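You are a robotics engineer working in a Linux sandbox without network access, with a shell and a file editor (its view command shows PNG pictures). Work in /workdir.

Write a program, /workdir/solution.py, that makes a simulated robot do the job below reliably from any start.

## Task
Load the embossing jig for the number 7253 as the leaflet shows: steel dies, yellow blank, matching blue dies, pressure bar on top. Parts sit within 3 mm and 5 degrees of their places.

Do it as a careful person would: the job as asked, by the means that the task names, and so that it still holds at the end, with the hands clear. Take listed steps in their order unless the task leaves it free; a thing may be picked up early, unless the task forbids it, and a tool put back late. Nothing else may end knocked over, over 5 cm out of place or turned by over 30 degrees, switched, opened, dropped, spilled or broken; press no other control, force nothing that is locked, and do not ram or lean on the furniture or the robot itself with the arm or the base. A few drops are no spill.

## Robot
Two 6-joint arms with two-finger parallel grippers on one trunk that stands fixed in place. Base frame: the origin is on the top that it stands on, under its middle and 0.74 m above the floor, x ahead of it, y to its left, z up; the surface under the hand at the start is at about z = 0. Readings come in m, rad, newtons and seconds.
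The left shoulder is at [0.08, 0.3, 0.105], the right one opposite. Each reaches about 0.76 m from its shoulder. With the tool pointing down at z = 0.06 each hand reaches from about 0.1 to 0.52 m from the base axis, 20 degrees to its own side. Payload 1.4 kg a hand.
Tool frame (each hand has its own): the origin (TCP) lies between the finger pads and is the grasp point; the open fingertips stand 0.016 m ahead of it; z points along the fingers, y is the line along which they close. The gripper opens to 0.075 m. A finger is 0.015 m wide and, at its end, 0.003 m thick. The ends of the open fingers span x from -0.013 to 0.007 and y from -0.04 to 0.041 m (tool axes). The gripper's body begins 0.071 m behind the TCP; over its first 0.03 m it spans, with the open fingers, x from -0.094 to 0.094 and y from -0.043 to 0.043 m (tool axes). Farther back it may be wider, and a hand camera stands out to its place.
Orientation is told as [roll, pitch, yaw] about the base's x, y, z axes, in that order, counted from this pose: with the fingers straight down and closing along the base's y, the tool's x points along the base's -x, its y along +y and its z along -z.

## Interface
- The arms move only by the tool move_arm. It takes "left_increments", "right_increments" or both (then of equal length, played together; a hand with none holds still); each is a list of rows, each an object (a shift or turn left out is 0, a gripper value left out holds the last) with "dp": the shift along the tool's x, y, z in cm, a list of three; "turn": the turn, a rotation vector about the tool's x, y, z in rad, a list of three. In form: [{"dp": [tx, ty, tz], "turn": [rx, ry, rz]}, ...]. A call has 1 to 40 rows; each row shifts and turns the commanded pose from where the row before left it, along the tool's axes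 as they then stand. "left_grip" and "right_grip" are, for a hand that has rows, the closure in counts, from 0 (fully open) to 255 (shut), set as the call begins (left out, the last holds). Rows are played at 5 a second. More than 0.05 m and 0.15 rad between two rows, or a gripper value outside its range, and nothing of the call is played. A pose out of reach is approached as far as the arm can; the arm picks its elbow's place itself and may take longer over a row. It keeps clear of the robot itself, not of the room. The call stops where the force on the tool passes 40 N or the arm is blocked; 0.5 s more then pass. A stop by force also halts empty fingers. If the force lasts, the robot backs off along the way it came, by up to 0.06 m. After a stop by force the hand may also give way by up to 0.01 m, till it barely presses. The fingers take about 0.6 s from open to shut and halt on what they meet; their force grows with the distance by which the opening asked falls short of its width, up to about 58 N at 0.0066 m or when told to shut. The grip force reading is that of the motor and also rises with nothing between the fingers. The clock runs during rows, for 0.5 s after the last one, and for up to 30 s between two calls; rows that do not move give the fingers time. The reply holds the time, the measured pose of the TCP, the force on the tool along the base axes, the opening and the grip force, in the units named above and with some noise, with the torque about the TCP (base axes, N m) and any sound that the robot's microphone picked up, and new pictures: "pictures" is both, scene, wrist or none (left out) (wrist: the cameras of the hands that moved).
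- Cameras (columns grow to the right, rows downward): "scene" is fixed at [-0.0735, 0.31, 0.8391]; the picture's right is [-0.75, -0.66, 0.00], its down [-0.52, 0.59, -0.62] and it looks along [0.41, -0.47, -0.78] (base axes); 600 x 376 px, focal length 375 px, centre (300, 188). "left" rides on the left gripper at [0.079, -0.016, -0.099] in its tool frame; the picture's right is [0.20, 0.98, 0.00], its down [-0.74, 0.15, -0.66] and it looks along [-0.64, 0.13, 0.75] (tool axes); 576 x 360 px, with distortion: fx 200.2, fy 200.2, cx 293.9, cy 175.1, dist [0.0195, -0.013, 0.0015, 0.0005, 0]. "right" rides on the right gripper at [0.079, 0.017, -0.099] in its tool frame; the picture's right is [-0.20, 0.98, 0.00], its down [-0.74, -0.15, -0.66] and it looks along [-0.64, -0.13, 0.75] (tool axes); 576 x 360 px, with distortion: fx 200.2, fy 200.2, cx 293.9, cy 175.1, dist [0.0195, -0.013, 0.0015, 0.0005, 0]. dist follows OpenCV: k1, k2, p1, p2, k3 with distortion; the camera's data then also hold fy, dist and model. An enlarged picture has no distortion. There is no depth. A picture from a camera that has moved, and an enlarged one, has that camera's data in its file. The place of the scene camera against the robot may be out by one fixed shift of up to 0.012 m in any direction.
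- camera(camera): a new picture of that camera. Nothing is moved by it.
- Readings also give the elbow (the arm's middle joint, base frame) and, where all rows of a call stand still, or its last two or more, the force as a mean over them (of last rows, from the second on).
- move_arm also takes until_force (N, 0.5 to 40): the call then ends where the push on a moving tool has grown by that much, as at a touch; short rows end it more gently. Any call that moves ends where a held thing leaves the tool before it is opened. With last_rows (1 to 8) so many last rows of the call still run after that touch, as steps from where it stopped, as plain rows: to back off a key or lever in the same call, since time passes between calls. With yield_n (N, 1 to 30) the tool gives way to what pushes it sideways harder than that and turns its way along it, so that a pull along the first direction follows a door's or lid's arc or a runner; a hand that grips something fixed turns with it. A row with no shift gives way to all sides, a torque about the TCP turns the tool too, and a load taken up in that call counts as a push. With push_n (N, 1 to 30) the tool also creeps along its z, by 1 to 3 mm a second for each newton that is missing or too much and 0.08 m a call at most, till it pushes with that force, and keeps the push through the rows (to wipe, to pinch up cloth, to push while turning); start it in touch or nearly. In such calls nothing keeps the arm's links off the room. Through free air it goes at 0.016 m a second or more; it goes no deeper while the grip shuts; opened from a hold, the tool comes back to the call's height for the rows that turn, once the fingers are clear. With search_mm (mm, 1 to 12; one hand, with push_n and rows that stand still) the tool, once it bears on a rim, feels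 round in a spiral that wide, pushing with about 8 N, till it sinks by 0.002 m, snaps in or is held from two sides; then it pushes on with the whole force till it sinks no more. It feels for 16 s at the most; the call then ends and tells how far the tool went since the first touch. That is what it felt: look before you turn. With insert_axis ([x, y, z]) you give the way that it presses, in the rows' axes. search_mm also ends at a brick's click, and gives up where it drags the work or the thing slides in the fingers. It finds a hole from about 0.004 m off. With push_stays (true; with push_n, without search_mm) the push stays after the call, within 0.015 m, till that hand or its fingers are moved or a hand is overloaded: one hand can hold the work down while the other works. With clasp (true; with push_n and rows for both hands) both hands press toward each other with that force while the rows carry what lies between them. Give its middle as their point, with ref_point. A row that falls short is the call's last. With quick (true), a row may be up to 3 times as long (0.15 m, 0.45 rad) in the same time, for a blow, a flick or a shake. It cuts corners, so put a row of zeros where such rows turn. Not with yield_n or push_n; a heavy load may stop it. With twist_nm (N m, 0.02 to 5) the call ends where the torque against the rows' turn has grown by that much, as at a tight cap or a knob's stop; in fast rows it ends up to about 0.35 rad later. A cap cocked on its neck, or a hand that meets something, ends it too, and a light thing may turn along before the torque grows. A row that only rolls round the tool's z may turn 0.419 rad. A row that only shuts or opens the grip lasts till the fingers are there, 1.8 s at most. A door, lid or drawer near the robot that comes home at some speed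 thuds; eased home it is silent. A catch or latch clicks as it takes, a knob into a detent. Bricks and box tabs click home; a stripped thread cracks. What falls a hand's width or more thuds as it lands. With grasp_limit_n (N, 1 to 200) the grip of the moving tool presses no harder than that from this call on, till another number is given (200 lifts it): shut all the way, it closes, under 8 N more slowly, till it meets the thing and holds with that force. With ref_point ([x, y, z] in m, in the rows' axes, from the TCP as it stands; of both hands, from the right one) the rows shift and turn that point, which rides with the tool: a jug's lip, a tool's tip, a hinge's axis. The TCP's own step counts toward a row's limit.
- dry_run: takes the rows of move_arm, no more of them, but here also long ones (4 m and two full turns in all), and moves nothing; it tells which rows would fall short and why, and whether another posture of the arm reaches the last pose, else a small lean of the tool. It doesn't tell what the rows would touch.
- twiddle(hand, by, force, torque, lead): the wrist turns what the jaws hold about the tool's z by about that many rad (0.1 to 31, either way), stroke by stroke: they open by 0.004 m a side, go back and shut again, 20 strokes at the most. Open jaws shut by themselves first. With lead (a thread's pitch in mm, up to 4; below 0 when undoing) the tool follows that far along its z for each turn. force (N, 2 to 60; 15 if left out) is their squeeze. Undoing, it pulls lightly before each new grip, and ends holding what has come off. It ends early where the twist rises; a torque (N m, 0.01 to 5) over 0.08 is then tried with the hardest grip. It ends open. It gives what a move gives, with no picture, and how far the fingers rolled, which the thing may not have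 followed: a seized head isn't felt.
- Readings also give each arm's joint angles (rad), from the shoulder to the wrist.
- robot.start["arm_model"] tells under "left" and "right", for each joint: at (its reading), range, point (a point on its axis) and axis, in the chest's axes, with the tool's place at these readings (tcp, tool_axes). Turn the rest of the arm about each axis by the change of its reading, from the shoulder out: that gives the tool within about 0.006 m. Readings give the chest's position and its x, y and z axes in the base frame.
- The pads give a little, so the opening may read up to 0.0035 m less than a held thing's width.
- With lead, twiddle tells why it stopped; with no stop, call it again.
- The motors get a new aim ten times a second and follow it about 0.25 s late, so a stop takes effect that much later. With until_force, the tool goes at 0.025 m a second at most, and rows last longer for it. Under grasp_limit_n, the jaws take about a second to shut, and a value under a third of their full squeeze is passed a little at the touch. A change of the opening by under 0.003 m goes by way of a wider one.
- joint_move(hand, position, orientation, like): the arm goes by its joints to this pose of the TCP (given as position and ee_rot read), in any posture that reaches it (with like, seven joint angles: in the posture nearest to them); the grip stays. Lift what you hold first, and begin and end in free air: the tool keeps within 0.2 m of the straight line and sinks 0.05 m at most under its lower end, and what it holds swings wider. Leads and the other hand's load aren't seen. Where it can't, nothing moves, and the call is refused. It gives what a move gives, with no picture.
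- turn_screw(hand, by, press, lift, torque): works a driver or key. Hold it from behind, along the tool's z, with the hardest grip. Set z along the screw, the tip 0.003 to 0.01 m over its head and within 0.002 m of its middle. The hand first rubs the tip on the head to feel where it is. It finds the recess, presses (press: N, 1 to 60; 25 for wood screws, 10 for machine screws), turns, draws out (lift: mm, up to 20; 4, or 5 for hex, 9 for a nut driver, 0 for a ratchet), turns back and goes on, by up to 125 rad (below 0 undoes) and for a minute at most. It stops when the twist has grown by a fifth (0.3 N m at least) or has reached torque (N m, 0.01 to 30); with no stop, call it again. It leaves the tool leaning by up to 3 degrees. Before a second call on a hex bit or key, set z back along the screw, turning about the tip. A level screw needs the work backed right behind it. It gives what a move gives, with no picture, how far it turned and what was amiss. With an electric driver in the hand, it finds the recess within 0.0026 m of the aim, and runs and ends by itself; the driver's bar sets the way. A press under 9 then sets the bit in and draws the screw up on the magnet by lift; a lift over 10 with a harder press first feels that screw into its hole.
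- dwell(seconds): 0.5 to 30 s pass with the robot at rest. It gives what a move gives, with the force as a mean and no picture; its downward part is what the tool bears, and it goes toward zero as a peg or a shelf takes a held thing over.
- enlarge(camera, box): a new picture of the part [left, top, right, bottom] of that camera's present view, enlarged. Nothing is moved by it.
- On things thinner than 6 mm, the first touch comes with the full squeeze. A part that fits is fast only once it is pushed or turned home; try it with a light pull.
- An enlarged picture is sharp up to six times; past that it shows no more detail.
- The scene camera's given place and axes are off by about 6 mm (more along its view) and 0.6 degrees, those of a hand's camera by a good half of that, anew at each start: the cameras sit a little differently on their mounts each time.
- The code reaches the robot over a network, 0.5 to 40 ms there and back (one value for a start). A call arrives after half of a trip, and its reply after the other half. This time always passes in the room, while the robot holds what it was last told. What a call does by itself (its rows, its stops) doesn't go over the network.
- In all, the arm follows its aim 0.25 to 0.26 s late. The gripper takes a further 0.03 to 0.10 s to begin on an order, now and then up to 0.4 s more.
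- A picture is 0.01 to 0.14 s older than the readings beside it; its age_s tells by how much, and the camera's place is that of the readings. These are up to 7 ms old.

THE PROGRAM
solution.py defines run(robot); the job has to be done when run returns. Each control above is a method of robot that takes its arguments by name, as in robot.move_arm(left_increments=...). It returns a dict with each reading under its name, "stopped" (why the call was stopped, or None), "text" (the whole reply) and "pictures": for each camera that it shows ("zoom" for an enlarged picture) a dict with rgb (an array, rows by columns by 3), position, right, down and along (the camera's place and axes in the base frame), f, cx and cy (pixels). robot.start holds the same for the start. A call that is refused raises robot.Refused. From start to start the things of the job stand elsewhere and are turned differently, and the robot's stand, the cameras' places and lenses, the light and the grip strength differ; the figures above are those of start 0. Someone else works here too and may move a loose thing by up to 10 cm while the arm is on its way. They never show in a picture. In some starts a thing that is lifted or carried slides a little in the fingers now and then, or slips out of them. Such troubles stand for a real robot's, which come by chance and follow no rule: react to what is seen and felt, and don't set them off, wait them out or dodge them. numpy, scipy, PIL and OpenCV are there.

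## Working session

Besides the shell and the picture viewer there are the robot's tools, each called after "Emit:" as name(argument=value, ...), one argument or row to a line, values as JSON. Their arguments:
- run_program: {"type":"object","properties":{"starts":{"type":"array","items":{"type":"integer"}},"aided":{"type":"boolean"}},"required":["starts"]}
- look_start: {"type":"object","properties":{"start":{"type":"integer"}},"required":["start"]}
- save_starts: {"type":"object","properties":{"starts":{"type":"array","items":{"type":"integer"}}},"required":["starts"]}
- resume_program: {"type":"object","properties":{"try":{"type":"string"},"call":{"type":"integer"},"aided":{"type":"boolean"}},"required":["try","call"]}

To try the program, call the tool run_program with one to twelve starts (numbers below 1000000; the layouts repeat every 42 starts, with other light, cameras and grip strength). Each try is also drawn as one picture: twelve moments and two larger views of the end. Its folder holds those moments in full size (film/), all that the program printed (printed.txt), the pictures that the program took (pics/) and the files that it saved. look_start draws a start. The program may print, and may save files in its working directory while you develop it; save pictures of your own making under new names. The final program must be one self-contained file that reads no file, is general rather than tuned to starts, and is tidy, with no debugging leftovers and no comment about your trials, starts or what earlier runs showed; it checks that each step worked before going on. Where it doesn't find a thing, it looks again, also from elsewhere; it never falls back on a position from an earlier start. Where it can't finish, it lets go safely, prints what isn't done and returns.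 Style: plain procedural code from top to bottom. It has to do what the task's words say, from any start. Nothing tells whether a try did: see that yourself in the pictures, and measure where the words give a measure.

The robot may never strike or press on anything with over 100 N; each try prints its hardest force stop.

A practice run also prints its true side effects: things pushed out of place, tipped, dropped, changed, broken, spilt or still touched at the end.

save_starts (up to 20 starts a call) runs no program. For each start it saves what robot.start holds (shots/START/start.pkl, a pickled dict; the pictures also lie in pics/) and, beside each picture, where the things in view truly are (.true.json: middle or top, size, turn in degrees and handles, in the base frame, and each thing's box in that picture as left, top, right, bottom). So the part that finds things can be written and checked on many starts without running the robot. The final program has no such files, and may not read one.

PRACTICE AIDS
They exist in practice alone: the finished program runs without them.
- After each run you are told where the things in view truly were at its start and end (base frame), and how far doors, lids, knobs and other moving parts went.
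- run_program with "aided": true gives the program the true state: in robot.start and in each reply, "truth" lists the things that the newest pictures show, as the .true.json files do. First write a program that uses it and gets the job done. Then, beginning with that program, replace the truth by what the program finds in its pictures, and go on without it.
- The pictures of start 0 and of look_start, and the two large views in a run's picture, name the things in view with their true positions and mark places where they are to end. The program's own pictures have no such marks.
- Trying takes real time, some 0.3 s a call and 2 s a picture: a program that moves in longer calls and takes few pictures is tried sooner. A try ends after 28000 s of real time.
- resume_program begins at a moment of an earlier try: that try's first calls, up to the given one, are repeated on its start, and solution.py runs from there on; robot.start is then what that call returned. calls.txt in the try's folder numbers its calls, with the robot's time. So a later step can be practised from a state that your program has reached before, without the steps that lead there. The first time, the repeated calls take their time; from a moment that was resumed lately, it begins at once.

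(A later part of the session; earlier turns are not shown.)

```bash
cd /workdir/dev && cat src/b_vision.py; cat ld.py ed.py show.py y5.py
```

```text
# ---------------------------------------------------------------- pictures

def picture_pose(picture):
    u, _, vt = np.linalg.svd(np.array([picture['right'], picture['down'], picture['along']], float).T)
    return pose(u @ vt, picture['position'])


def make_view(picture, camera_pose, cast):
    """A picture with its camera and a map for each colour; the table sets the white balance, kept in cast."""
    rgb = picture['rgb'].astype(np.float32)
    log = np.log(cv2.GaussianBlur(rgb, (0, 0), 0.7) + 6)
    u, v, light = log[..., 0] - log[..., 1], log[..., 2] - log[..., 1], log.mean(2)
    wood = (u > 0.15) & (u < 0.6) & (v < -0.15) & (v > -0.65) & (log[..., 1] > 3.6)
    if wood.mean() > 0.3:
        cast[:] = np.clip([np.median(u[wood]) - 0.33, np.median(v[wood]) + 0.38], -0.1, 0.1)
    u, v = u - cast[0], v - cast[1]
    light = light - (np.median(light[wood]) if wood.mean() > 0.08 else np.log(100))
    neutral = ramp(np.maximum(abs(u - 0.02), abs(v + 0.03)), 0.22, 0.13)
    maps = {'green': ramp(-u - v, 0.1, 0.24) * ramp(u, 0.14, 0.02) * ramp(v, -0.7, -0.55),
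            'yellow': ramp(v, -0.6, -0.85) * ramp(u, 0.5, 0.38) * ramp(light, -0.35, -0.1),
            'red': ramp(u + 0.85 * v, 0.18, 0.4) * ramp(u, 0.3, 0.45),
            'blue': ramp(v - u, 0.25, 0.55),
            'grey': neutral * ramp(light, 0.5, 0.25),
            'white': neutral * ramp(light, 0.15, 0.45),
            'table': ramp(u, 0.14, 0.22) * ramp(v, -0.14, -0.24) * ramp(v, -0.8, -0.65) * ramp(u + 0.85 * v, 0.3, 0.18)}
    return SimpleNamespace(rgb=rgb, maps={name: m.astype(np.float32) for name, m in maps.items()}, pose=camera_pose,
                           f=picture['f'], centre=np.array([picture['cx'], picture['cy']]),
                           clear=np.ones(rgb.shape[:2], np.float32))


def project(view, points):
    local = (np.asarray(points) - view.pose[:3, 3]) @ view.pose[:3, :3]
    return view.f * local[..., :2] / np.maximum(local[..., 2:], 1e-3) + view.centre


def sample(image, pixels):
    at = np.clip(pixels - 0.5, -1e4, 1e4).astype(np.float32)
    return cv2.remap(image, at[..., 0], at[..., 1], cv2.INTER_LINEAR)


def cover(view, points):
    """Marks what a convex body hides in the picture."""
    local = (points - view.pose[:3, 3]) @ view.pose[:3, :3]
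    pixels = np.clip(project(view, points[local[:, 2] > 0.005]), -2e4, 2e4).astype(np.int32)
    if len(pixels) > 2:
        cv2.fillConvexPoly(view.clear, cv2.convexHull(pixels), 0)


def cover_hand(view, tool, opening):
    """Marks what the fingers and the gripper's body hide. A finger's front edge stands back from its pad."""
    sections = [(0.0165, -0.009, 0.0075, 0.0045, 0), (-0.005, -0.016, 0.010, 0.008, 0),
                (-0.052, -0.04, 0.015, 0.026, 0.003), (-0.078, -0.09, 0.015, 0.026, 0.0035)]
    for side, pair in product((-1, 1), zip(sections, sections[1:])):
        cover(view, apply(tool, [(x, side * (opening / 2 + y), z) for z, back, front, thick, recess in pair
                                 for x, y in ((back, 0), (back, thick), (front, recess), (front, thick))]))
    cover(view, apply(tool, list(product((-0.09, 0.02), (-0.05, 0.05), (-0.073, -0.16)))))


# ---------------------------------------------------------------- edge models and their fit

def trace(polygon, z, step, trim=0.0):
    """Points along an anticlockwise polygon, with their outward normals."""
    points, normals = [], []
    for a, b in zip(polygon, np.roll(polygon, -1, 0)):
        length, along = np.linalg.norm(b - a) - 2 * trim, unit(b - a)
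        count = max(1, round(length / step))
        for s in trim + (np.arange(count) + 0.5) / count * length:
            points.append([*(a + along * s), z])
            normals.append([along[1], -along[0], 0])
    return np.array(points), np.array(normals)


def rectangle(width, length):
    return np.array([(-1, -1), (1, -1), (1, 1), (-1, 1)]) * [width / 2, length / 2]


@lru_cache(None)
def outlines(name, face):
    """The edges of the face that is up, in the frame of that stance, and the markings on the thing's own top."""
    kind = kind_of(name)
    (width, length, tall), height = stance(name, face)[1], SIZE[kind][2]
    lines = {'top': trace(rectangle(width, length), tall, 0.002 if kind in DIES else 0.003, min(0.004, width / 4))}
    if kind == 'jig':
        lines['stripe'] = trace(rectangle(0.2, 0.006) + [0, -0.045], height, 0.003, 0.001)
    if kind in HOLES:
        ring = np.array([[np.cos(a), np.sin(a), 0] for a in np.arange(20) * np.pi / 10])
        lines['holes'] = (np.vstack([[0, y, height] + radius * ring for y, radius in HOLES[kind]]),
                          np.vstack([-ring, -ring]))
    if kind == 'steel':
        lines['digit'] = trace(DIGITS[name[-1]], height + RELIEF, 0.0015)
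    if kind == 'blue':
        points, normals = trace(DIGITS[name[-1]], height, 0.0015, 0.0002)
        lines['digit'] = (points + 0.00095 * normals, -normals)
    return lines


def flat_edge(points, normals, colour, rule):
    return points, np.cross([0, 0, 1], normals), normals, colour, rule


def body_edges(name, face, eye):
    """The outline of a thing's body, and the creases within it, for an eye in the frame of its stance."""
    colour, rounding = COLOUR[kind_of(name)], 0.0012 if name == 'jig' else 0.0
    points, normals = outlines(name, face)['top']
    ahead, tangents = ((eye - points) * normals).sum(1), np.cross([0, 0, 1], normals)
    near, rim = ahead > 0, points - rounding * (normals + [0, 0, 1])
    rim[near, 2] = 0.6 * rounding
    out = unit(np.cross(tangents, rim - eye))
    out *= np.sign((out * (normals + np.outer(np.where(near, -1, 1), [0, 0, 1]))).sum(1))[:, None]
    rim += rounding * out
    apart = ahead * points[:, 2] > 0.002 * np.linalg.norm(eye - points, axis=1)
    found = [(rim[part], tangents[part], out[part], colour, rule) for part, rule in ((~near, 'rim'), (near, 'foot'))]
    found.append(flat_edge((points - 0.3 * rounding * (normals + [0, 0, 1]))[apart], normals[apart], colour, 'crease'))
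    width, length, tall = stance(name, face)[1]
    for corner in rectangle(width, length) if abs(face) < 3 else []:
        if np.prod((eye[:2] - corner) * corner) < 0:
            upright = np.array([[*corner, z] for z in np.arange(0.003, tall - 0.002, 0.001)])
            out = unit(np.cross([0, 0, 1], upright - eye))
            found.append((upright, 0 * out + [0, 0, 1], out * np.sign(out[0, :2] @ np.sign(corner)), colour, 'foot'))
    return found


def facing(name, eye):
    """1 if an eye in a thing's frame has a fair view of its top, -1 if of its underside, else 0."""
    slope = unit(eye - middle_of(name)[:3, 3])[2]
    return int(np.sign(slope)) * (abs(slope) > 0.3)


def edges(name, frame, eye, pinned):
    """What a thing shows to an eye, in its frame: (points, tangents, normals away from the colour, colour, rule)."""
    kind, face, eye = kind_of(name), face_up(frame), apply(inverse(frame), eye)
    lines, foot, side = outlines(name, face), stance(name, face)[0], facing(name, eye)
    found = [(apply(foot, points), tangents @ foot[:3, :3].T, normals @ foot[:3, :3].T, colour, rule)
             for points, tangents, normals, colour, rule in body_edges(name, face, apply(inverse(foot), eye))]
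    if kind == 'jig':
        found.append(flat_edge(*lines['stripe'], 'yellow', 'rim'))
    for cut in ['holes'] * (kind in HOLES and not pinned) + ['digit'] * (kind == 'blue') if side else []:
        found.append(flat_edge(lines[cut][0] * [1, 1, side > 0], lines[cut][1], COLOUR[kind], 'hole'))
    if kind == 'steel' and face == 3:
        points, normals = lines['digit']
        far = ((eye - points) * normals).sum(1) < 0.1 * eye[2]
        found.append(flat_edge(points[far], normals[far], 'white', 'rim'))
    return found


def hidden(points, eye, name, frame):
    """Which points a part at this frame hides from the eye."""
    box = corners(name, 0.0015)
    start, end = apply(inverse(frame), points), apply(inverse(frame), eye)
    times = (np.array([box.min(0), box.max(0) + [0, 0, 0.001]])[:, None] - start) / (end - start + 1e-9)
    return np.maximum(times.min(0).max(1), 0) < np.minimum(times.max(0).min(1), 1)


def seek(view, pixels, normals, colour, rule, reach):
    """How far along its normal each edge lies in the picture, and how sure that is."""
    steps = np.arange(-np.ceil(reach) - 4, np.ceil(reach) + 4.01, 0.5)
    at = pixels[:, None] + normals[:, None] * steps[None, :, None]
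    rgb, member = sample(view.rgb, at), sample(view.maps[colour], at)
    inner, outer, light = member[:, 3:-13], member[:, 13:-3], rgb.mean(2) + 8
    slope, drop = np.linalg.norm(rgb[:, 9:-7] - rgb[:, 7:-9], axis=2), np.log(light[:, 4:-12] / light[:, 12:-4])
    if rule == 'hole':
        likely = np.maximum(inner, ramp(drop, 0.5, 1) * 0.6) * ramp(drop, 0.05, 0.3)
    elif rule == 'crease':
        likely = inner * ramp(abs(drop), 0.03, 0.2)
    elif (colour, rule) == ('grey', 'foot'):
        likely = ramp(-drop, 0.05, 0.3) * (1 - outer)
    else:
        likely = inner * (1 - outer)
    if reach < 3.5 and rule in ('rim', 'foot'):
        likely = np.maximum(likely, 0.4)
    steps, contrast = steps[8:-8], slope / (light[:, 8:-8] + 20)
    peak = np.zeros(slope.shape, bool)
    peak[:, 1:-1] = (slope[:, 1:-1] >= slope[:, :-2]) & (slope[:, 1:-1] > slope[:, 2:]) & (contrast[:, 1:-1] > 0.03)
    score = peak * likely * np.sqrt(np.minimum(contrast, 0.5)) * np.exp(-0.7 * (steps / reach) ** 2)
    row, best = np.arange(len(score)), np.clip(score.argmax(1), 2, len(steps) - 3)
    hump = np.stack([slope[row, best + d] for d in range(-2, 3)], 1)
    hump = np.maximum(hump - 0.5 * hump[:, 2:3], 0) + 1e-9
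    sure = (score[row, best] > 0) * likely[row, best] * ramp(contrast[row, best], 0.02, 0.12)
    return steps[best] + 0.5 * hump @ np.arange(-2, 3) / hump.sum(1), sure


def visible(view, points, screens):
    seen = sample(view.clear, project(view, points)[None])[0] > 0.99
    for name, frame in screens.items():
        if name != 'jig' and seen.any():
            seen &= ~hidden(points, view.pose[:3, 3], name, frame)
    return seen


def slopes_at(view, points, across, frame):
    """How far points of a thing move along these directions of the picture as it is shifted and turned."""
    local = (points - view.pose[:3, 3]) @ view.pose[:3, :3]
    shift = np.c_[across, -(across * local[:, :2]).sum(1) / local[:, 2]] * view.f / local[:, 2:] @ view.pose[:3, :3].T
    return np.c_[shift, np.cross(points - frame[:3, 3], shift)]


def pin_rows(view, frame, reach, screens):
    """Rows like those of the edges, for the bright tops of the jig's pins and posts."""
    eye, rows = apply(inverse(frame), view.pose[:3, 3]), [np.zeros((0, 9))]
    for x, y, radius, tip, top in PINS:
        centre, slant = apply(frame, [[x, y, top]]), (eye[:2] - [x, y]) / (eye[2] - top)
        scale, step = view.f / np.linalg.norm(centre - view.pose[:3, 3]), radius / 6
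        if np.linalg.norm(slant) > 1.8 or radius * scale < 2.5 or not visible(view, centre, screens)[0]:
            continue
        span, cell = min(max(reach / scale, 0.0015), 0.012), ground((0, 0), (12 * step,) * 2, step, 0)[..., :2]
        shaft = np.min([np.linalg.norm(cell - slant * depth, axis=2) for depth in np.arange(1, 8) * radius], 0) - radius
        cap = np.linalg.norm(cell, axis=2) - tip
        ring = (np.minimum(shaft, cap) > step) & (cap < 5 * step) & (cell @ unit(slant) < tip)
        grid = apply(frame, ground((x, y), (span + 12 * step,) * 2, step, top))
        match = cv2.matchTemplate(np.log(sample(view.rgb, project(view, grid)).min(2) + 20),
                                  np.float32((cap < 0) / (cap < 0).sum() - ring / ring.sum()), cv2.TM_CCORR)
        grid = grid[12:-12, 12:-12]
        score = match * np.exp(-0.3 * (np.linalg.norm(grid - centre, axis=2) / span) ** 2)
        peak = np.maximum(score - 0.9 * score.max(), 0) + 1e-9
        offset = project(view, np.tensordot(peak, grid, 2) / peak.sum()) - project(view, centre[0])
        loose = max(1, 0.0012 * scale / reach)
        rows.append(np.c_[slopes_at(view, centre[[0, 0]], np.eye(2), frame) / loose / 2, offset / loose / 2,
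                          [ramp(match.max(), 0.1, 0.35)] * 2, [20, 20]])
    return np.vstack(rows)


def edge_rows(view, name, frame, reach, riders, screens, pinned):
    """For each visible edge point: how a motion of the thing shifts it in the picture, its offset, its weight."""
    pieces = {name: frame, **{part: frame @ seat for part, seat in riders.items()}}
    rows = [pin_rows(view, frame, reach, {**pieces, **screens}) if name == 'jig' else np.zeros((0, 9))]
    for piece, where in pieces.items():
        others = {other: there for other, there in {**pieces, **screens}.items() if other != piece}
        for points, tangents, normals, colour, rule in edges(piece, where, view.pose[:3, 3], pinned or piece != name):
            seen = visible(view, apply(where, points), others) if len(points) else []
            if not any(seen):
                continue
            world, axes = apply(where, points[seen]), where[:3, :3].T
            pixels = project(view, world)
            along = unit(project(view, world + 1e-4 * tangents[seen] @ axes) - pixels)
            across = np.c_[along[:, 1], -along[:, 0]]
            across *= np.sign(((project(view, world + 1e-4 * normals[seen] @ axes) - pixels) * across).sum(1))[:, None]
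            rows.append(np.c_[slopes_at(view, world, across, frame), np.transpose(seek(view, pixels, across, colour, rule, reach)),
                              np.full(len(world), 0.5 if rule == 'foot' or (rule, piece) == ('crease', 'jig') else 1)])
    return np.vstack(rows)


def fit(views, name, guess, spread, doubt, riders={}, screens={}, pinned=False):
    """The pose near the guess at which a thing's edges lie on those in the pictures.

    spread is how far it may be shifted along and turned about the guess's axes, doubt how far its edges may be.
    riders are parts that sit on the thing (in its frame), screens are parts that may hide it. A pinned part
    has pins in its holes.
    """
    frame, axes = guess.copy(), np.kron(np.eye(2), guess[:3, :3])
    prior = axes @ np.diag(1 / np.square(spread)) @ axes.T
    scales = [view.f / np.linalg.norm(view.pose[:3, 3] - guess[:3, 3]) for view in views]
    for level in doubt * 0.65 ** np.arange(int(np.log(doubt * max(scales) / 2) / np.log(1 / 0.65)) + 3):
        reaches = [np.clip(level * scale, 2, 40) for scale in scales]
        blocks = [edge_rows(view, name, frame, reach, riders, screens, pinned) for view, reach in zip(views, reaches)]
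        rows, reach = np.vstack(blocks), np.repeat(reaches, [len(block) for block in blocks])
        if len(rows) < 30:
            return SimpleNamespace(pose=guess, quality=0.0)
        slopes, offsets, sure, worth = rows[:, :6], *rows[:, 6:].T
        done, step = np.r_[frame[:3, 3] - guess[:3, 3], turn_of(frame[:3, :3] @ guess[:3, :3].T)], np.zeros(6)
        for width in (0.6, 0.4, 0.3, 0.2, 0.2):
            weight = sure * worth / (1 + ((offsets - slopes @ step) / (width * reach)) ** 2) ** 2 * 4 / reach ** 2
            information = slopes.T @ (slopes * weight[:, None])
            step = np.linalg.solve(information + prior, slopes.T @ (weight * offsets) - prior @ done)
        frame = pose(rotation(step[3:]) @ frame[:3, :3], frame[:3, 3] + step[:3])
    good = (sure > 0.2) & (abs(offsets - slopes @ step) < 1)
    return SimpleNamespace(pose=frame, quality=np.average(good, weights=np.minimum(worth, 8)), count=good.sum(),
                           error=np.linalg.inv(information + np.eye(6)))


# ---------------------------------------------------------------- finding things in a picture

def ground(centre, half, step, z):
    """A grid of points on a level plane; its rows run along y and its columns along x."""
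    x, y = (c + np.arange(-round(h / step), round(h / step) + 1) * step for c, h in zip(centre, half))
    return np.dstack([*np.meshgrid(x, y), np.full((len(y), len(x)), z)])


def disc(diameter):
    return cv2.getStructuringElement(cv2.MORPH_ELLIPSE, (diameter | 1,) * 2)


def overhead(view, image, grid):
    """An image of the view as it lies on the grid, without what is hidden or seen too flat."""
    rays = grid - view.pose[:3, 3]
    steep = -rays[..., 2] > 0.3 * np.linalg.norm(rays, axis=2)
    return sample(image * view.clear, project(view, grid)) * steep


def long_guesses(view, name, z):
    """Poses of the patches that have the colour and the size of the jig, the blank or the bar."""
    grid = ground((0.4, 0), (0.6, 1.0), 0.002, z + SIZE[name][2] / 2)
    patch = (overhead(view, view.maps[COLOUR[name]], grid) > 0.5).astype(np.uint8)
    patch = cv2.morphologyEx(patch, cv2.MORPH_CLOSE, disc(9))
    guesses, (short, long) = [], sorted(SIZE[name][:2])
    for contour in cv2.findContours(patch, cv2.RETR_EXTERNAL, cv2.CHAIN_APPROX_SIMPLE)[0]:
        (x, y), (a, b), angle = cv2.minAreaRect(grid[contour[:, 0, 1], contour[:, 0, 0], :2].astype(np.float32))
        if 0.8 < max(a, b) / long < 1.3 and 0.7 * short < min(a, b) < 1.25 * short + 0.025:
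            yaw = np.radians(angle) + (0 if (a > b) == (name == 'jig') else np.pi / 2)
            guesses += [lying(x, y, z, yaw + flip) for flip in ((0, np.pi) if name == 'jig' else (0,))]
    return guesses


def turned_patch(polygon, degrees, step, half):
    """A picture, 2 * half + 1 pixels wide, of a polygon turned about its middle."""
    points = polygon @ rz(np.radians(degrees))[:2, :2].T / step + half
    return cv2.fillPoly(np.zeros((2 * half + 1,) * 2, np.float32), [np.round(points * 16).astype(np.int32)], 1.0, shift=4)


def die_spots(view, kind):
    """Places within the arms' reach where a patch of a die's size and colour lies on the bare table."""
    grid, maps = ground((0.42, 0), (0.42, 1.05), 0.003, 0.012), view.maps
    shade = np.minimum(maps['grey'] + maps['white'], 1) if kind == 'steel' else maps['blue']
    body, table, score = overhead(view, shade, grid), overhead(view, maps['table'], grid), 0
    for degrees in range(0, 180, 15):
        top, gap, wide = (turned_patch(rectangle(0.026 + more, 0.06 + more), degrees, 0.003, 20)
                          for more in (0, 0.024, 0.04))
        around = cv2.filter2D(table, -1, (wide - gap) / (wide - gap).sum())
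        score = np.maximum(score, cv2.filter2D(body, -1, top / top.sum()) * ramp(around, 0.5, 0.85))
    score *= np.min([np.linalg.norm(grid[..., :2] - base[:2], axis=2) for base in BASE.values()], 0) < 0.8
    score, spots = score * (score >= cv2.dilate(score, disc(13))), []
    while score.max() > 0.35 and len(spots) < 6:
        spots.append(grid.reshape(-1, 3)[score.argmax()] * [1, 1, 0])
        score *= np.linalg.norm(grid - spots[-1], axis=2) > 0.04
    return spots


def pattern_size(kind):
    """The size of a pixel of a thing's pattern, and how many of them lie on each side of its middle."""
    step = 0.001 if kind in DIES else 0.002
    return step, round(np.hypot(*SIZE[kind][:2]) / 2 / step) + 6


@lru_cache(None)
def pattern(name, face, degrees):
    """A picture of the face that is up: high on the body, low around it and on a die's digit."""
    kind = kind_of(name)
    (step, half), (width, length, _) = pattern_size(kind), stance(name, face)[1]
    top, mask = (turned_patch(rectangle(width + more, length + more), degrees, step, half) for more in (-step, 12 * step))
    if (kind, face) in (('steel', 3), ('blue', 3), ('blue', -3)):
        digit = DIGITS[name[-1]] * [1, np.sign(face)]
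        top -= turned_patch(digit, degrees, step, half) * (2 if kind == 'steel' else 1.5)
    top = cv2.GaussianBlur(top, (0, 0), 1.0)
    top = (top - top[mask > 0].mean()) * mask
    return top / np.linalg.norm(top)


def best_match(view, names, guess, reach, turns, others={}):
    """(score, name, pose) for the name, shift and turn (in degrees) of the guess that match the picture best.

    others are known parts of the same colour; they count for less.
    """
    kind, eye, face = kind_of(names[0]), view.pose[:3, 3], face_up(guess)
    (step, half), (foot, size) = pattern_size(kind), stance(names[0], face)
    grid = ground((0, 0), (reach + half * step,) * 2, step, size[2] + (kind == 'steel') * RELIEF / 2)
    world, grid = apply(guess @ foot, grid), grid[half:-half, half:-half, :2]
    body = overhead(view, view.maps[COLOUR[kind]], world)
    if kind == 'blue':
        blue = overhead(view, view.rgb[..., 2], world)
        top = np.percentile(blue[body > 0.5], 70) if (body > 0.5).any() else 255
        body = body * ramp(blue, 0.4 * top + 1, 0.9 * top + 2)
    else:
        body = body - overhead(view, view.maps['white' if kind == 'steel' else 'table'], world)
    for other, frame in others.items():
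        body[hidden(2 * world.reshape(-1, 3) - eye, eye, other, frame).reshape(body.shape)] *= 0.4
    ranked, near = [], 1 - 1.5 * np.linalg.norm(grid, axis=2)
    for name, degrees in product(names, turns):
        match = near * cv2.matchTemplate(body.astype(np.float32), pattern(name, face, degrees), cv2.TM_CCORR)
        ranked.append((match.max(), name, degrees, *grid.reshape(-1, 2)[match.argmax()]))
    score, name, degrees, x, y = max(ranked)
    return score, name, guess @ foot @ lying(x, y, 0, np.radians(degrees)) @ inverse(foot)


@lru_cache(None)
def marking(name):
    """A grid on a die's top and how light the die is there: a bright digit, or a dark digit and dark holes."""
    blue = kind_of(name) == 'blue'
    grid = ground((0, 0), (0.013, 0.031 if blue else 0.018), 0.0005, 0.014 if blue else 0.0155)
    shape = cv2.fillPoly(np.zeros(grid.shape[:2], np.float32),
                         [np.round((DIGITS[name[-1]] - grid[0, 0, :2]) * 2000).astype(np.int32)], 1.0)
    if blue:
        shape = -cv2.dilate(shape, disc(5))
        for y, radius in HOLES['blue']:
            shape[np.linalg.norm(grid[..., :2] - [0, y], axis=2) < radius] = -1
    return grid, cv2.GaussianBlur(shape, (0, 0), 1.5)


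def read_digit(view, kind, frame):
    """(agreement, name, pose) for the digit that a die shows, and the way round at which the die then lies."""
    readings = [(0.0, kind, frame)]
    for digit, turned in product(NUMBER, flips(kind, frame)):
        grid, shape = marking(f'{kind} {digit}')
        side = facing(kind, apply(inverse(turned), view.pose[:3, 3]))
        pixels = project(view, apply(turned, grid * [1, 1, side > 0]))
        seen = sample(view.clear, pixels) > 0.99
        if seen.mean() > 0.6 and (side > 0 or (side, kind) == (-1, 'blue')):
            channel = 2 if kind == 'blue' or face_up(turned) == 3 else 0
            light, shape = sample(view.rgb[..., channel], pixels)[seen], shape[seen]
            readings.append((unit(light - light.mean()) @ unit(shape - shape.mean()), f'{kind} {digit}', turned))
    return max(readings, key=lambda reading: reading[0])


def fingertip(view, point):
    """The direction, in the camera's axes, of a fingertip that shows against the table near this point."""
    size = int(0.016 * view.f / np.linalg.norm(point - view.pose[:3, 3]))
    left, top = np.maximum(project(view, point) - size, 0).astype(int)
    window = np.s_[top:top + 2 * size, left:left + 2 * size]
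    table, warmth = view.maps['table'][window] > 0.5, view.rgb[window][..., 0] - view.rgb[window][..., 2]
    if table.mean() < 0.4:
        return None
    cool = cv2.resize(warmth, None, fx=4, fy=4, interpolation=cv2.INTER_CUBIC) < 0.55 * np.median(warmth[table])
    labels = cv2.connectedComponents(cool.astype(np.uint8))[1]
    rows, columns = np.nonzero(labels == 1 + np.bincount(labels[-1], minlength=2)[1:].argmax())
    millimetre = size / 4
    widths = [np.sum(rows == rows.min(initial=10000) + int(depth * millimetre)) / millimetre for depth in (1, 4, 7)]
    if not (1.5 < widths[0] < 4 and 3 < widths[1] < 8 and 5 < widths[2] < 12):
        return None
    pixel = [left + (columns[rows < rows.min() + 1.3 * millimetre].mean() + 0.5) / 4, top + rows.min() / 4]
    return unit(np.r_[(pixel - view.centre) / view.f, 1])


import pickle, cv2, numpy as np, sol
from sol import *
np.set_printoptions(precision=1, suppress=True, linewidth=170)
def fmt(T): return '%s r%s y%.1f' % (1000 * T[:3, 3], np.degrees([-T[1, 2], T[0, 2]]), np.degrees(yaw_of(T)))
def load_log(path):
    L=pickle.load(open(path,'rb'))
    return {d['id']:d for k,d in L if k=='view'}, [d for k,d in L if k=='fit']
def view(d, pose_=None):
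    rgb=cv2.imdecode(d['rgb'],1)
    v=make_view(dict(rgb=rgb,f=d['f'],cx=d['centre'][0],cy=d['centre'][1]), d['pose'] if pose_ is None else pose_, d['cast'].copy())
    v.clear=cv2.imdecode(d['clear'],0).astype(np.float32); v.id=d['id']
    return v
def draw(v,name=None,frame=None,riders={},scale=1,mask=True,screens={}):
    im=cv2.resize(v.rgb[...,::-1].astype(np.uint8),None,fx=scale,fy=scale,interpolation=cv2.INTER_CUBIC)
    if mask:
        c=cv2.findContours((cv2.resize(v.clear,None,fx=scale,fy=scale)<0.5).astype(np.uint8),cv2.RETR_LIST,cv2.CHAIN_APPROX_SIMPLE)[0]
        cv2.drawContours(im,c,-1,(255,0,255),1)
    if name:
        for piece,where in {name:frame,**{p:frame@s for p,s in riders.items()}}.items():
            for pts,t,n,col,rule in edges(piece,where,v.pose[:3,3],piece!=name):
                if not len(pts): continue
                for p in project(v,apply(where,pts)):
                    if abs(p).max()<1e4: cv2.circle(im,(int(p[0]*scale*16-8),int(p[1]*scale*16-8)),12,{'rim':(0,0,255),'foot':(0,255,255),'crease':(255,255,0),'hole':(0,255,0),'pin':(255,0,255)}[rule],-1,cv2.LINE_AA,4)
    return im
def remask(v,d):
    v.clear=np.ones_like(v.clear); v.clear[:3], v.clear[-3:], v.clear[:, :3], v.clear[:, -3:] = 0, 0, 0, 0
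    if 'tool' in d: cover_hand(v, v.pose@inverse(d['pose'])@d['tool'], d['width'])
    return v
def sub(p,*pairs):
    s=open('/workdir/dev/'+p).read()
    for a,b in zip(pairs[::2],pairs[1::2]):
        assert a in s,(p,a)
        s=s.replace(a,b)
    open('/workdir/dev/'+p,'w').write(s)
def cut(p,a,b,new):
    s=open('/workdir/dev/'+p).read(); i=s.index(a); j=s.index(b,i) if b else len(s)
    open('/workdir/dev/'+p,'w').write(s[:i]+new+s[j:])
from ld import *
from mont import mont
import sys
# show.py cols scale run:start:view[:name] ...
ims=[];lab=[];cache={}
for a in sys.argv[3:]:
    r,s,i,*n=a.split(':')
    if (r,s) not in cache: cache[r,s]=load_log(f'../runs/{r}_start{s}/log.pkl')
    V,F=cache[r,s]; i=int(i)
    while i not in V: i-=1
    fs=[f for f in F if i in f['views'] and (not n or f['name'].startswith(n[0]))]
    v=view(V[i]); sc=float(sys.argv[2])
    if fs:
        last=[f for f in fs if f['name']==fs[-1]['name'] and f['by']==fs[-1]['by']]
        f=max(last,key=lambda f:f['quality']) if last[-1]['by']!='identify' else last[-1]
        v.pose=f['poses'][f['views'].index(i)]
        ims.append(draw(v,f['name'],f['pose'],f['riders'],scale=sc)); lab.append(f"{r}:{s}:{i} {f['name']} q{f['quality']:.2f} {f['by']}")
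    else: ims.append(draw(v,scale=sc)); lab.append(f'{r}:{s}:{i}')
mont(ims,'o1.png',int(sys.argv[1]),1,lab)
from ld import *
import time,sol
d,_=pickle.load(open('../runs/020_start10/state_steel5.pkl','rb')); bot=SimpleNamespace(**d); bot.tried=[]
bot.robot=SimpleNamespace(dry_run=lambda **k:{'text':''}); sol.park=lambda *a:None
for face,yaw in product((1,-3,2,3),(0,1,2,4)):
    bot.things['steel 5']=lying(0.359,0.468,0,yaw)@inverse(stance('steel',face)[0]); t=time.time()
    try: hand,g=choose_grasp(bot,'steel 5')
    except Trouble as e: print(face,yaw,e); continue
    t1=time.time(); c,tilted,rest=laying('steel 5',inverse(g.tool))
    pl=resting_places(bot,hand,'steel 5',inverse(g.tool))
    print(face,yaw,hand,'span',g.span,'tool z',100*(bot.things['steel 5']@g.tool)[:3,2],'cost %.1f'%c,'tilt %.0f'%np.degrees(tilt_of(tilted)),face_up(rest),len(pl),fmt(pl[0]) if pl else '','%.1f %.1fs'%(t1-t,time.time()-t1))
```

```bash
cd /workdir/runs && grep -n "" 021_start20/dbg.txt | sed -n '/LOAD blank/,/LOAD blue 7/p' | cut -c1-200; cat 021_start20/printed.txt | tail -30
```

```text
131:[490  754] === LOAD blank call 490
132:[491  755] GRASP blank left cost 0.4 span 45 z-axis [  0.   17.4 -98.5] at [481.8 131.4  18. ] r[-0.  0.] y-179.5
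133:[493  759]  sight [486.7 133.1  17.8] r[0. 0.] y-179.6 TRUE[485 130 z18 y-90 t0] tool [  6.3 -81.   84.5] q0.82
134:[495  762]  sight [486.1 130.7  17.1] r[0. 0.] y-179.8 TRUE[485 130 z18 y-90 t0] tool [  0.8 -59.9  48.5] q1.00
135:[500  765]  sight [486.6 131.4  17.2] r[0. 0.] y-179.9 TRUE[485 130 z18 y-90 t0] tool [  0.1 -52.8  29.2] q1.00
136:[505  769]  sight [486.9 131.7  16.5] r[0. 0.] y-179.8 TRUE[485 130 z18 y-90 t0] tool [  0.1 -53.1  14.3] q1.00
137:[507  770]  sight [487.  131.6  16.5] r[0. 0.] y-179.8 TRUE[485 130 z18 y-90 t0] tool [  0.2 -53.1  12.4] q1.00
138:[509  772]  sight [487.2 132.2  16.9] r[0. 0.] y-179.8 TRUE[485 130 z18 y-90 t0] tool [  0.3 -53.1   9.5] q1.00
139:[512  777]  held [-50.5  -0.1  18.5] n [-17.   1. -99.] True w44.0
140:[513  779] MOVE stopped in row 13 (left hand): the held thing left the tool; the commanded pose is now the measured one ['stopped in row 13 (left hand): the held thing left the tool; the commanded
141:[513  779] !! The left arm was stopped: stopped in row 13 (left hand): the held thing left the tool; the commanded pose is now the measured one.
142:[514  780] !! The blank has slipped out of the fingers.
143:[518  785]  NEAR left blank [441.9  71.   -0.7] r[-0.6  0.6] y2.1 tilt 1 TRUE[439 70 z0 y-88 t0] q1.00
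144:[521  791] GRASP blank right cost 8.5 span 45 z-axis [  0.   34.2 -94. ] at [441.9  71.   -0.7] r[-0.6  0.6] y2.1
145:[524  800]  sight [442.   71.3  -0.7] r[-0.  0.] y2.6 TRUE[439 70 z0 y-88 t0] tool [  8.7 -98.3  84.1] q1.00
146:[526  802]  sight [442.9  71.5  -0.9] r[-0.  0.] y2.5 TRUE[439 70 z0 y-88 t0] tool [  3.5 -54.2  49.7] q0.99
147:[532  806]  sight [442.8  71.   -0.8] r[-0.  0.] y2.5 TRUE[439 70 z0 y-88 t0] tool [  0.9 -53.8  29.1] q0.97
148:[537  810]  sight [443.2  70.4  -0.9] r[-0.  0.] y2.5 TRUE[439 70 z0 y-88 t0] tool [ -0.3 -54.1  14.2] q0.96
149:[539  813]  sight [443.4  70.   -1.1] r[-0.  0.] y2.5 TRUE[439 70 z0 y-88 t0] tool [ -0.3 -54.1  14.2] q0.97
150:[541  814]  sight [444.4  69.3  -1.1] r[-0.  0.] y2.3 TRUE[439 70 z0 y-88 t0] tool [ -0.3 -54.2  14. ] q0.96
151:[541  814] !! The fingers have not got down beside the blank.
152:[543  816] GRASP blank right cost 0.4 span 45 z-axis [  0.   17.4 -98.5] at [444.4  69.3  -1.1] r[-0.  0.] y2.3
153:[545  819]  sight [442.7  69.8  -1. ] r[-0.  0.] y2.5 TRUE[439 70 z0 y-88 t0] tool [  1.4 -82.3  88.3] q1.00
154:[547  822]  sight [442.3  70.6  -0.5] r[-0.  0.] y2.5 TRUE[439 70 z0 y-88 t0] tool [  0.6 -55.8  44.6] q0.99
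155:[552  826]  sight [442.6  70.7  -0.7] r[-0.  0.] y2.6 TRUE[439 70 z0 y-88 t0] tool [  4.7 -49.5  35.5] q1.00
156:[558  830]  sight [443.5  69.7  -0.5] r[-0.  0.] y2.5 TRUE[439 70 z0 y-88 t0] tool [  5.3 -48.4  19.9] q0.97
157:[561  833]  sight [443.7  69.4  -0.6] r[-0.  0.] y2.4 TRUE[439 70 z0 y-88 t0] tool [  3.2 -50.2  16.7] q0.97
158:[564  835]  sight [444.   69.   -0.4] r[-0.  0.] y2.3 TRUE[439 70 z0 y-88 t0] tool [  2.7 -50.7  16.9] q0.98
159:[564  835] !! The fingers have not got down beside the blank.
160:[566  838] GRASP blank right cost 1.5 span 45 z-axis [  0.   34.2 -94. ] at [444.   69.   -0.4] r[-0.  0.] y2.3
161:[568  840]  sight [444.5  69.5  -0.2] r[-0.  0.] y2.2 TRUE[439 70 z0 y-88 t0] tool [  4.7 -94.5  80.6] q1.00
162:[570  843]  sight [442.7  71.4  -0.7] r[-0.  0.] y2.6 TRUE[439 70 z0 y-88 t0] tool [  6.6 -55.8  54.7] q0.99
163:[577  849]  sight [443.   71.   -0.4] r[-0.  0.] y2.5 TRUE[439 70 z0 y-88 t0] tool [  0.9 -53.6  28.8] q0.98
164:[582  853]  sight [443.3  70.   -1. ] r[-0.  0.] y2.4 TRUE[439 70 z0 y-88 t0] tool [ -0.1 -53.4  14.2] q1.00
165:[584  855]  sight [444.2  69.2  -1. ] r[-0.  0.] y2.3 TRUE[439 70 z0 y-88 t0] tool [ -0.1 -53.4  14.1] q1.00
166:[586  857]  sight [444.5  69.   -1.1] r[-0.  0.] y2.3 TRUE[439 70 z0 y-88 t0] tool [ -0.2 -53.4  14.1] q1.00
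167:[586  857] !! The fingers have not got down beside the blank.
168:[588  859] GRASP blank right cost 0.4 span 45 z-axis [  0.   17.4 -98.5] at [444.5  69.   -1.1] r[-0.  0.] y2.3
169:[590  862]  sight [443.7  68.9  -1. ] r[-0.  0.] y2.4 TRUE[439 70 z0 y-88 t0] tool [  2.9 -81.8  88.1] q1.00
170:[592  864]  sight [442.2  70.8  -1. ] r[-0.  0.] y2.5 TRUE[439 70 z0 y-88 t0] tool [  4.2 -56.4  53.8] q1.00
171:[599  870]  sight [443.1  70.1  -0.5] r[-0.  0.] y2.4 TRUE[439 70 z0 y-88 t0] tool [  3.8 -49.7  36.2] q0.99
172:[605  874]  sight [443.4  69.4  -0.7] r[-0.  0.] y2.4 TRUE[439 70 z0 y-88 t0] tool [  4.  -49.   20.3] q0.98
173:[608  877]  sight [443.6  69.3  -1. ] r[-0.  0.] y2.4 TRUE[439 70 z0 y-88 t0] tool [  2.1 -50.6  16.7] q0.97
174:[611  879]  sight [444.1  69.2  -1.1] r[-0.  0.] y2.3 TRUE[439 70 z0 y-88 t0] tool [  2.5 -50.5  14.9] q0.97
175:[611  879] !! The fingers have not got down beside the blank.
176:[613  881] GRASP blank right cost 2.8 span 45 z-axis [  0.   46.9 -88.3] at [444.1  69.2  -1.1] r[-0.  0.] y2.3
177:[615  884]  sight [444.9  68.9   0.3] r[-0.  0.] y2.1 TRUE[439 70 z0 y-88 t0] tool [   1.9 -103.7   76.7] q0.99
178:[617  886]  sight [442.8  70.6  -0.9] r[-0.  0.] y2.4 TRUE[439 70 z0 y-88 t0] tool [  6.9 -56.7  53.6] q1.00
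179:[624  891]  sight [442.9  70.8  -0.7] r[-0.  0.] y2.4 TRUE[439 70 z0 y-88 t0] tool [  0.9 -55.2  30. ] q0.99
180:[629  895]  sight [443.   71.   -0.8] r[-0.  0.] y2.4 TRUE[439 70 z0 y-88 t0] tool [ -0.4 -56.2  14.5] q0.98
181:[632  897]  sight [443.3  70.5  -1. ] r[-0.  0.] y2.4 TRUE[439 70 z0 y-88 t0] tool [ -0.4 -55.9  14.5] q1.00
182:[635  899]  sight [443.4  70.4  -1.3] r[-0.  0.] y2.3 TRUE[439 70 z0 y-88 t0] tool [ -0.3 -55.8  14.4] q0.99
183:[635  899] !! The fingers have not got down beside the blank.
184:[637  902] GRASP blank right cost 7.4 span 45 z-axis [  0.   17.4 -98.5] at [443.4  70.4  -1.3] r[-0.  0.] y2.3
185:[639  905]  sight [441.5  70.7  -0.9] r[-0.  0.] y2.6 TRUE[439 70 z0 y-88 t0] tool [  3.1 -84.2  83.1] q1.00
186:[641  907]  sight [442.2  70.9   0.1] r[-0.  0.] y2.6 TRUE[439 70 z0 y-88 t0] tool [ -2.3 -53.1  44.6] q0.97
187:[646  912]  sight [443.3  69.6  -0.4] r[-0.  0.] y2.4 TRUE[439 70 z0 y-88 t0] tool [  4.6 -47.9  38. ] q0.99
188:[653  917]  sight [443.6  69.6  -0.3] r[-0.  0.] y2.3 TRUE[439 70 z0 y-88 t0] tool [  3.6 -51.3  15.4] q0.97
189:[655  919]  sight [443.3  69.8  -0.2] r[-0.  0.] y2.4 TRUE[439 70 z0 y-88 t0] tool [  4.  -51.1  15.3] q0.97
190:[657  921]  sight [443.1  69.6  -0.3] r[-0.  0.] y2.4 TRUE[439 70 z0 y-88 t0] tool [  3.7 -51.3  14.1] q0.97
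191:[659  923] !! The fingers have missed the blank.
192:[661  926] GRASP blank right cost 7.4 span 45 z-axis [  0.   17.4 -98.5] at [443.1  69.6  -0.3] r[-0.  0.] y2.4
193:[663  928]  sight [448.1  69.   -0.4] r[-0.  0.] y3.3 TRUE[443 70 z0 y-87 t0] tool [ -5.1 -82.   86.3] q1.00
194:[665  931]  sight [446.5  71.   -1.1] r[-0.  0.] y3.5 TRUE[443 70 z0 y-87 t0] tool [ -3.5 -59.6  50.4] q1.00
195:[666  931] MOVE None ['right hand out of reach, approached as far as the arm can: row 1 (row 1: joint 4 at its end (1 is at the shoulder); short by 0.005 m and 0.0 rad)']
196:[670  935]  sight [447.1  70.3  -0.5] r[-0.  0.] y3.6 TRUE[443 70 z0 y-87 t0] tool [ -0.6 -53.1  28.5] q0.99
197:[675  939]  sight [447.8  70.2  -0.1] r[-0.  0.] y3.5 TRUE[443 70 z0 y-87 t0] tool [ -0.9 -53.3  13.6] q0.95
198:[677  941]  sight [447.8  69.5  -1. ] r[-0.  0.] y3.4 TRUE[443 70 z0 y-87 t0] tool [  2.7 -49.8  19.6] q0.96
199:[680  943]  sight [448.4  69.1  -0.6] r[-0.  0.] y3.4 TRUE[443 70 z0 y-87 t0] tool [ -0.5 -52.6  13.8] q0.96
200:[683  948]  held [-49.5  -0.4  23. ] n [-18.  -0. -99.] True w44.0
201:[686  954]  both z [79.6 80. ] rel [-1.7 -0.8 48.1] r[-0.2  0.6] y0.7 q 0.91 0.99 Fz 0 in [-49.4  -0.4  23.2] TRUE[343 -30 z83 y-90 t1]
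202:[691  960]  both z [74.9 75. ] rel [ 0.5 -0.  43. ] r[-0.   0.1] y0.1 q 0.94 1.00 Fz 0 in [-49.4  -0.4  23.3] TRUE[345 -30 z78 y-90 t0]
203:[698  968]  both z [60.1 61.2] rel [ 1.4  0.4 28.8] r[-0.4  0.2] y-0.2 q 0.94 0.99 Fz 0 in [-49.3  -0.4  23.5] TRUE[346 -29 z64 y-90 t1]
204:[703  974]  both z [51.6 52.3] rel [-0.6  0.2 20.1] r[-0.2  0.4] y0.2 q 0.95 0.97 Fz -0 in [-49.3  -0.4  23.7] TRUE[344 -29 z56 y-90 t0]
205:[709  982]  both z [39.5 38.8] rel [0.9 0.9 7.4] r[ 0.2 -0.7] y-0.0 q 0.94 0.97 Fz 1 in [-49.2  -0.5  23.7] TRUE[346 -29 z43 y-90 t1]
206:[712  985]  both z [32.1 31.8] rel [-0.1  0.4  0.1] r[ 0.1 -0.4] y-0.1 q 0.90 0.97 Fz 2 in [-49.3  -0.5  23.7] TRUE[345 -30 z36 y-90 t0]
207:[717  992] SEATED blank [-0.1  0.3  0.2] r[ 0.1 -0.3] y-0.1 q0.99 jig [349.5 -29.3   5.6] r[ 0.2 -0. ] y-89.7 TRUE[345 -30 z0 y-90 t0]
208:[717  992] === LOAD blue 7 call 717
[103] The left arm was stopped: stopped in row 10 (left hand): the held thing left the tool; the commanded pose is now the measured one.
[104] The steel 7 has slipped out of the fingers.
[212] The left arm was stopped: stopped in row 11 (left hand): the held thing left the tool; the commanded pose is now the measured one.
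[213] The steel 2 has slipped out of the fingers.
[234] The left arm was stopped: stopped in row 11 (left hand): the held thing left the tool; the commanded pose is now the measured one.
[235] The steel 2 has slipped out of the fingers.
[293] The fingers have not got down beside the steel 2.
[393] The steel 5 has slipped out of the fingers.
[513] The left arm was stopped: stopped in row 13 (left hand): the held thing left the tool; the commanded pose is now the measured one.
[514] The blank has slipped out of the fingers.
[541] The fingers have not got down beside the blank.
[564] The fingers have not got down beside the blank.
[586] The fingers have not got down beside the blank.
[611] The fingers have not got down beside the blank.
[635] The fingers have not got down beside the blank.
[659] The fingers have missed the blank.
```

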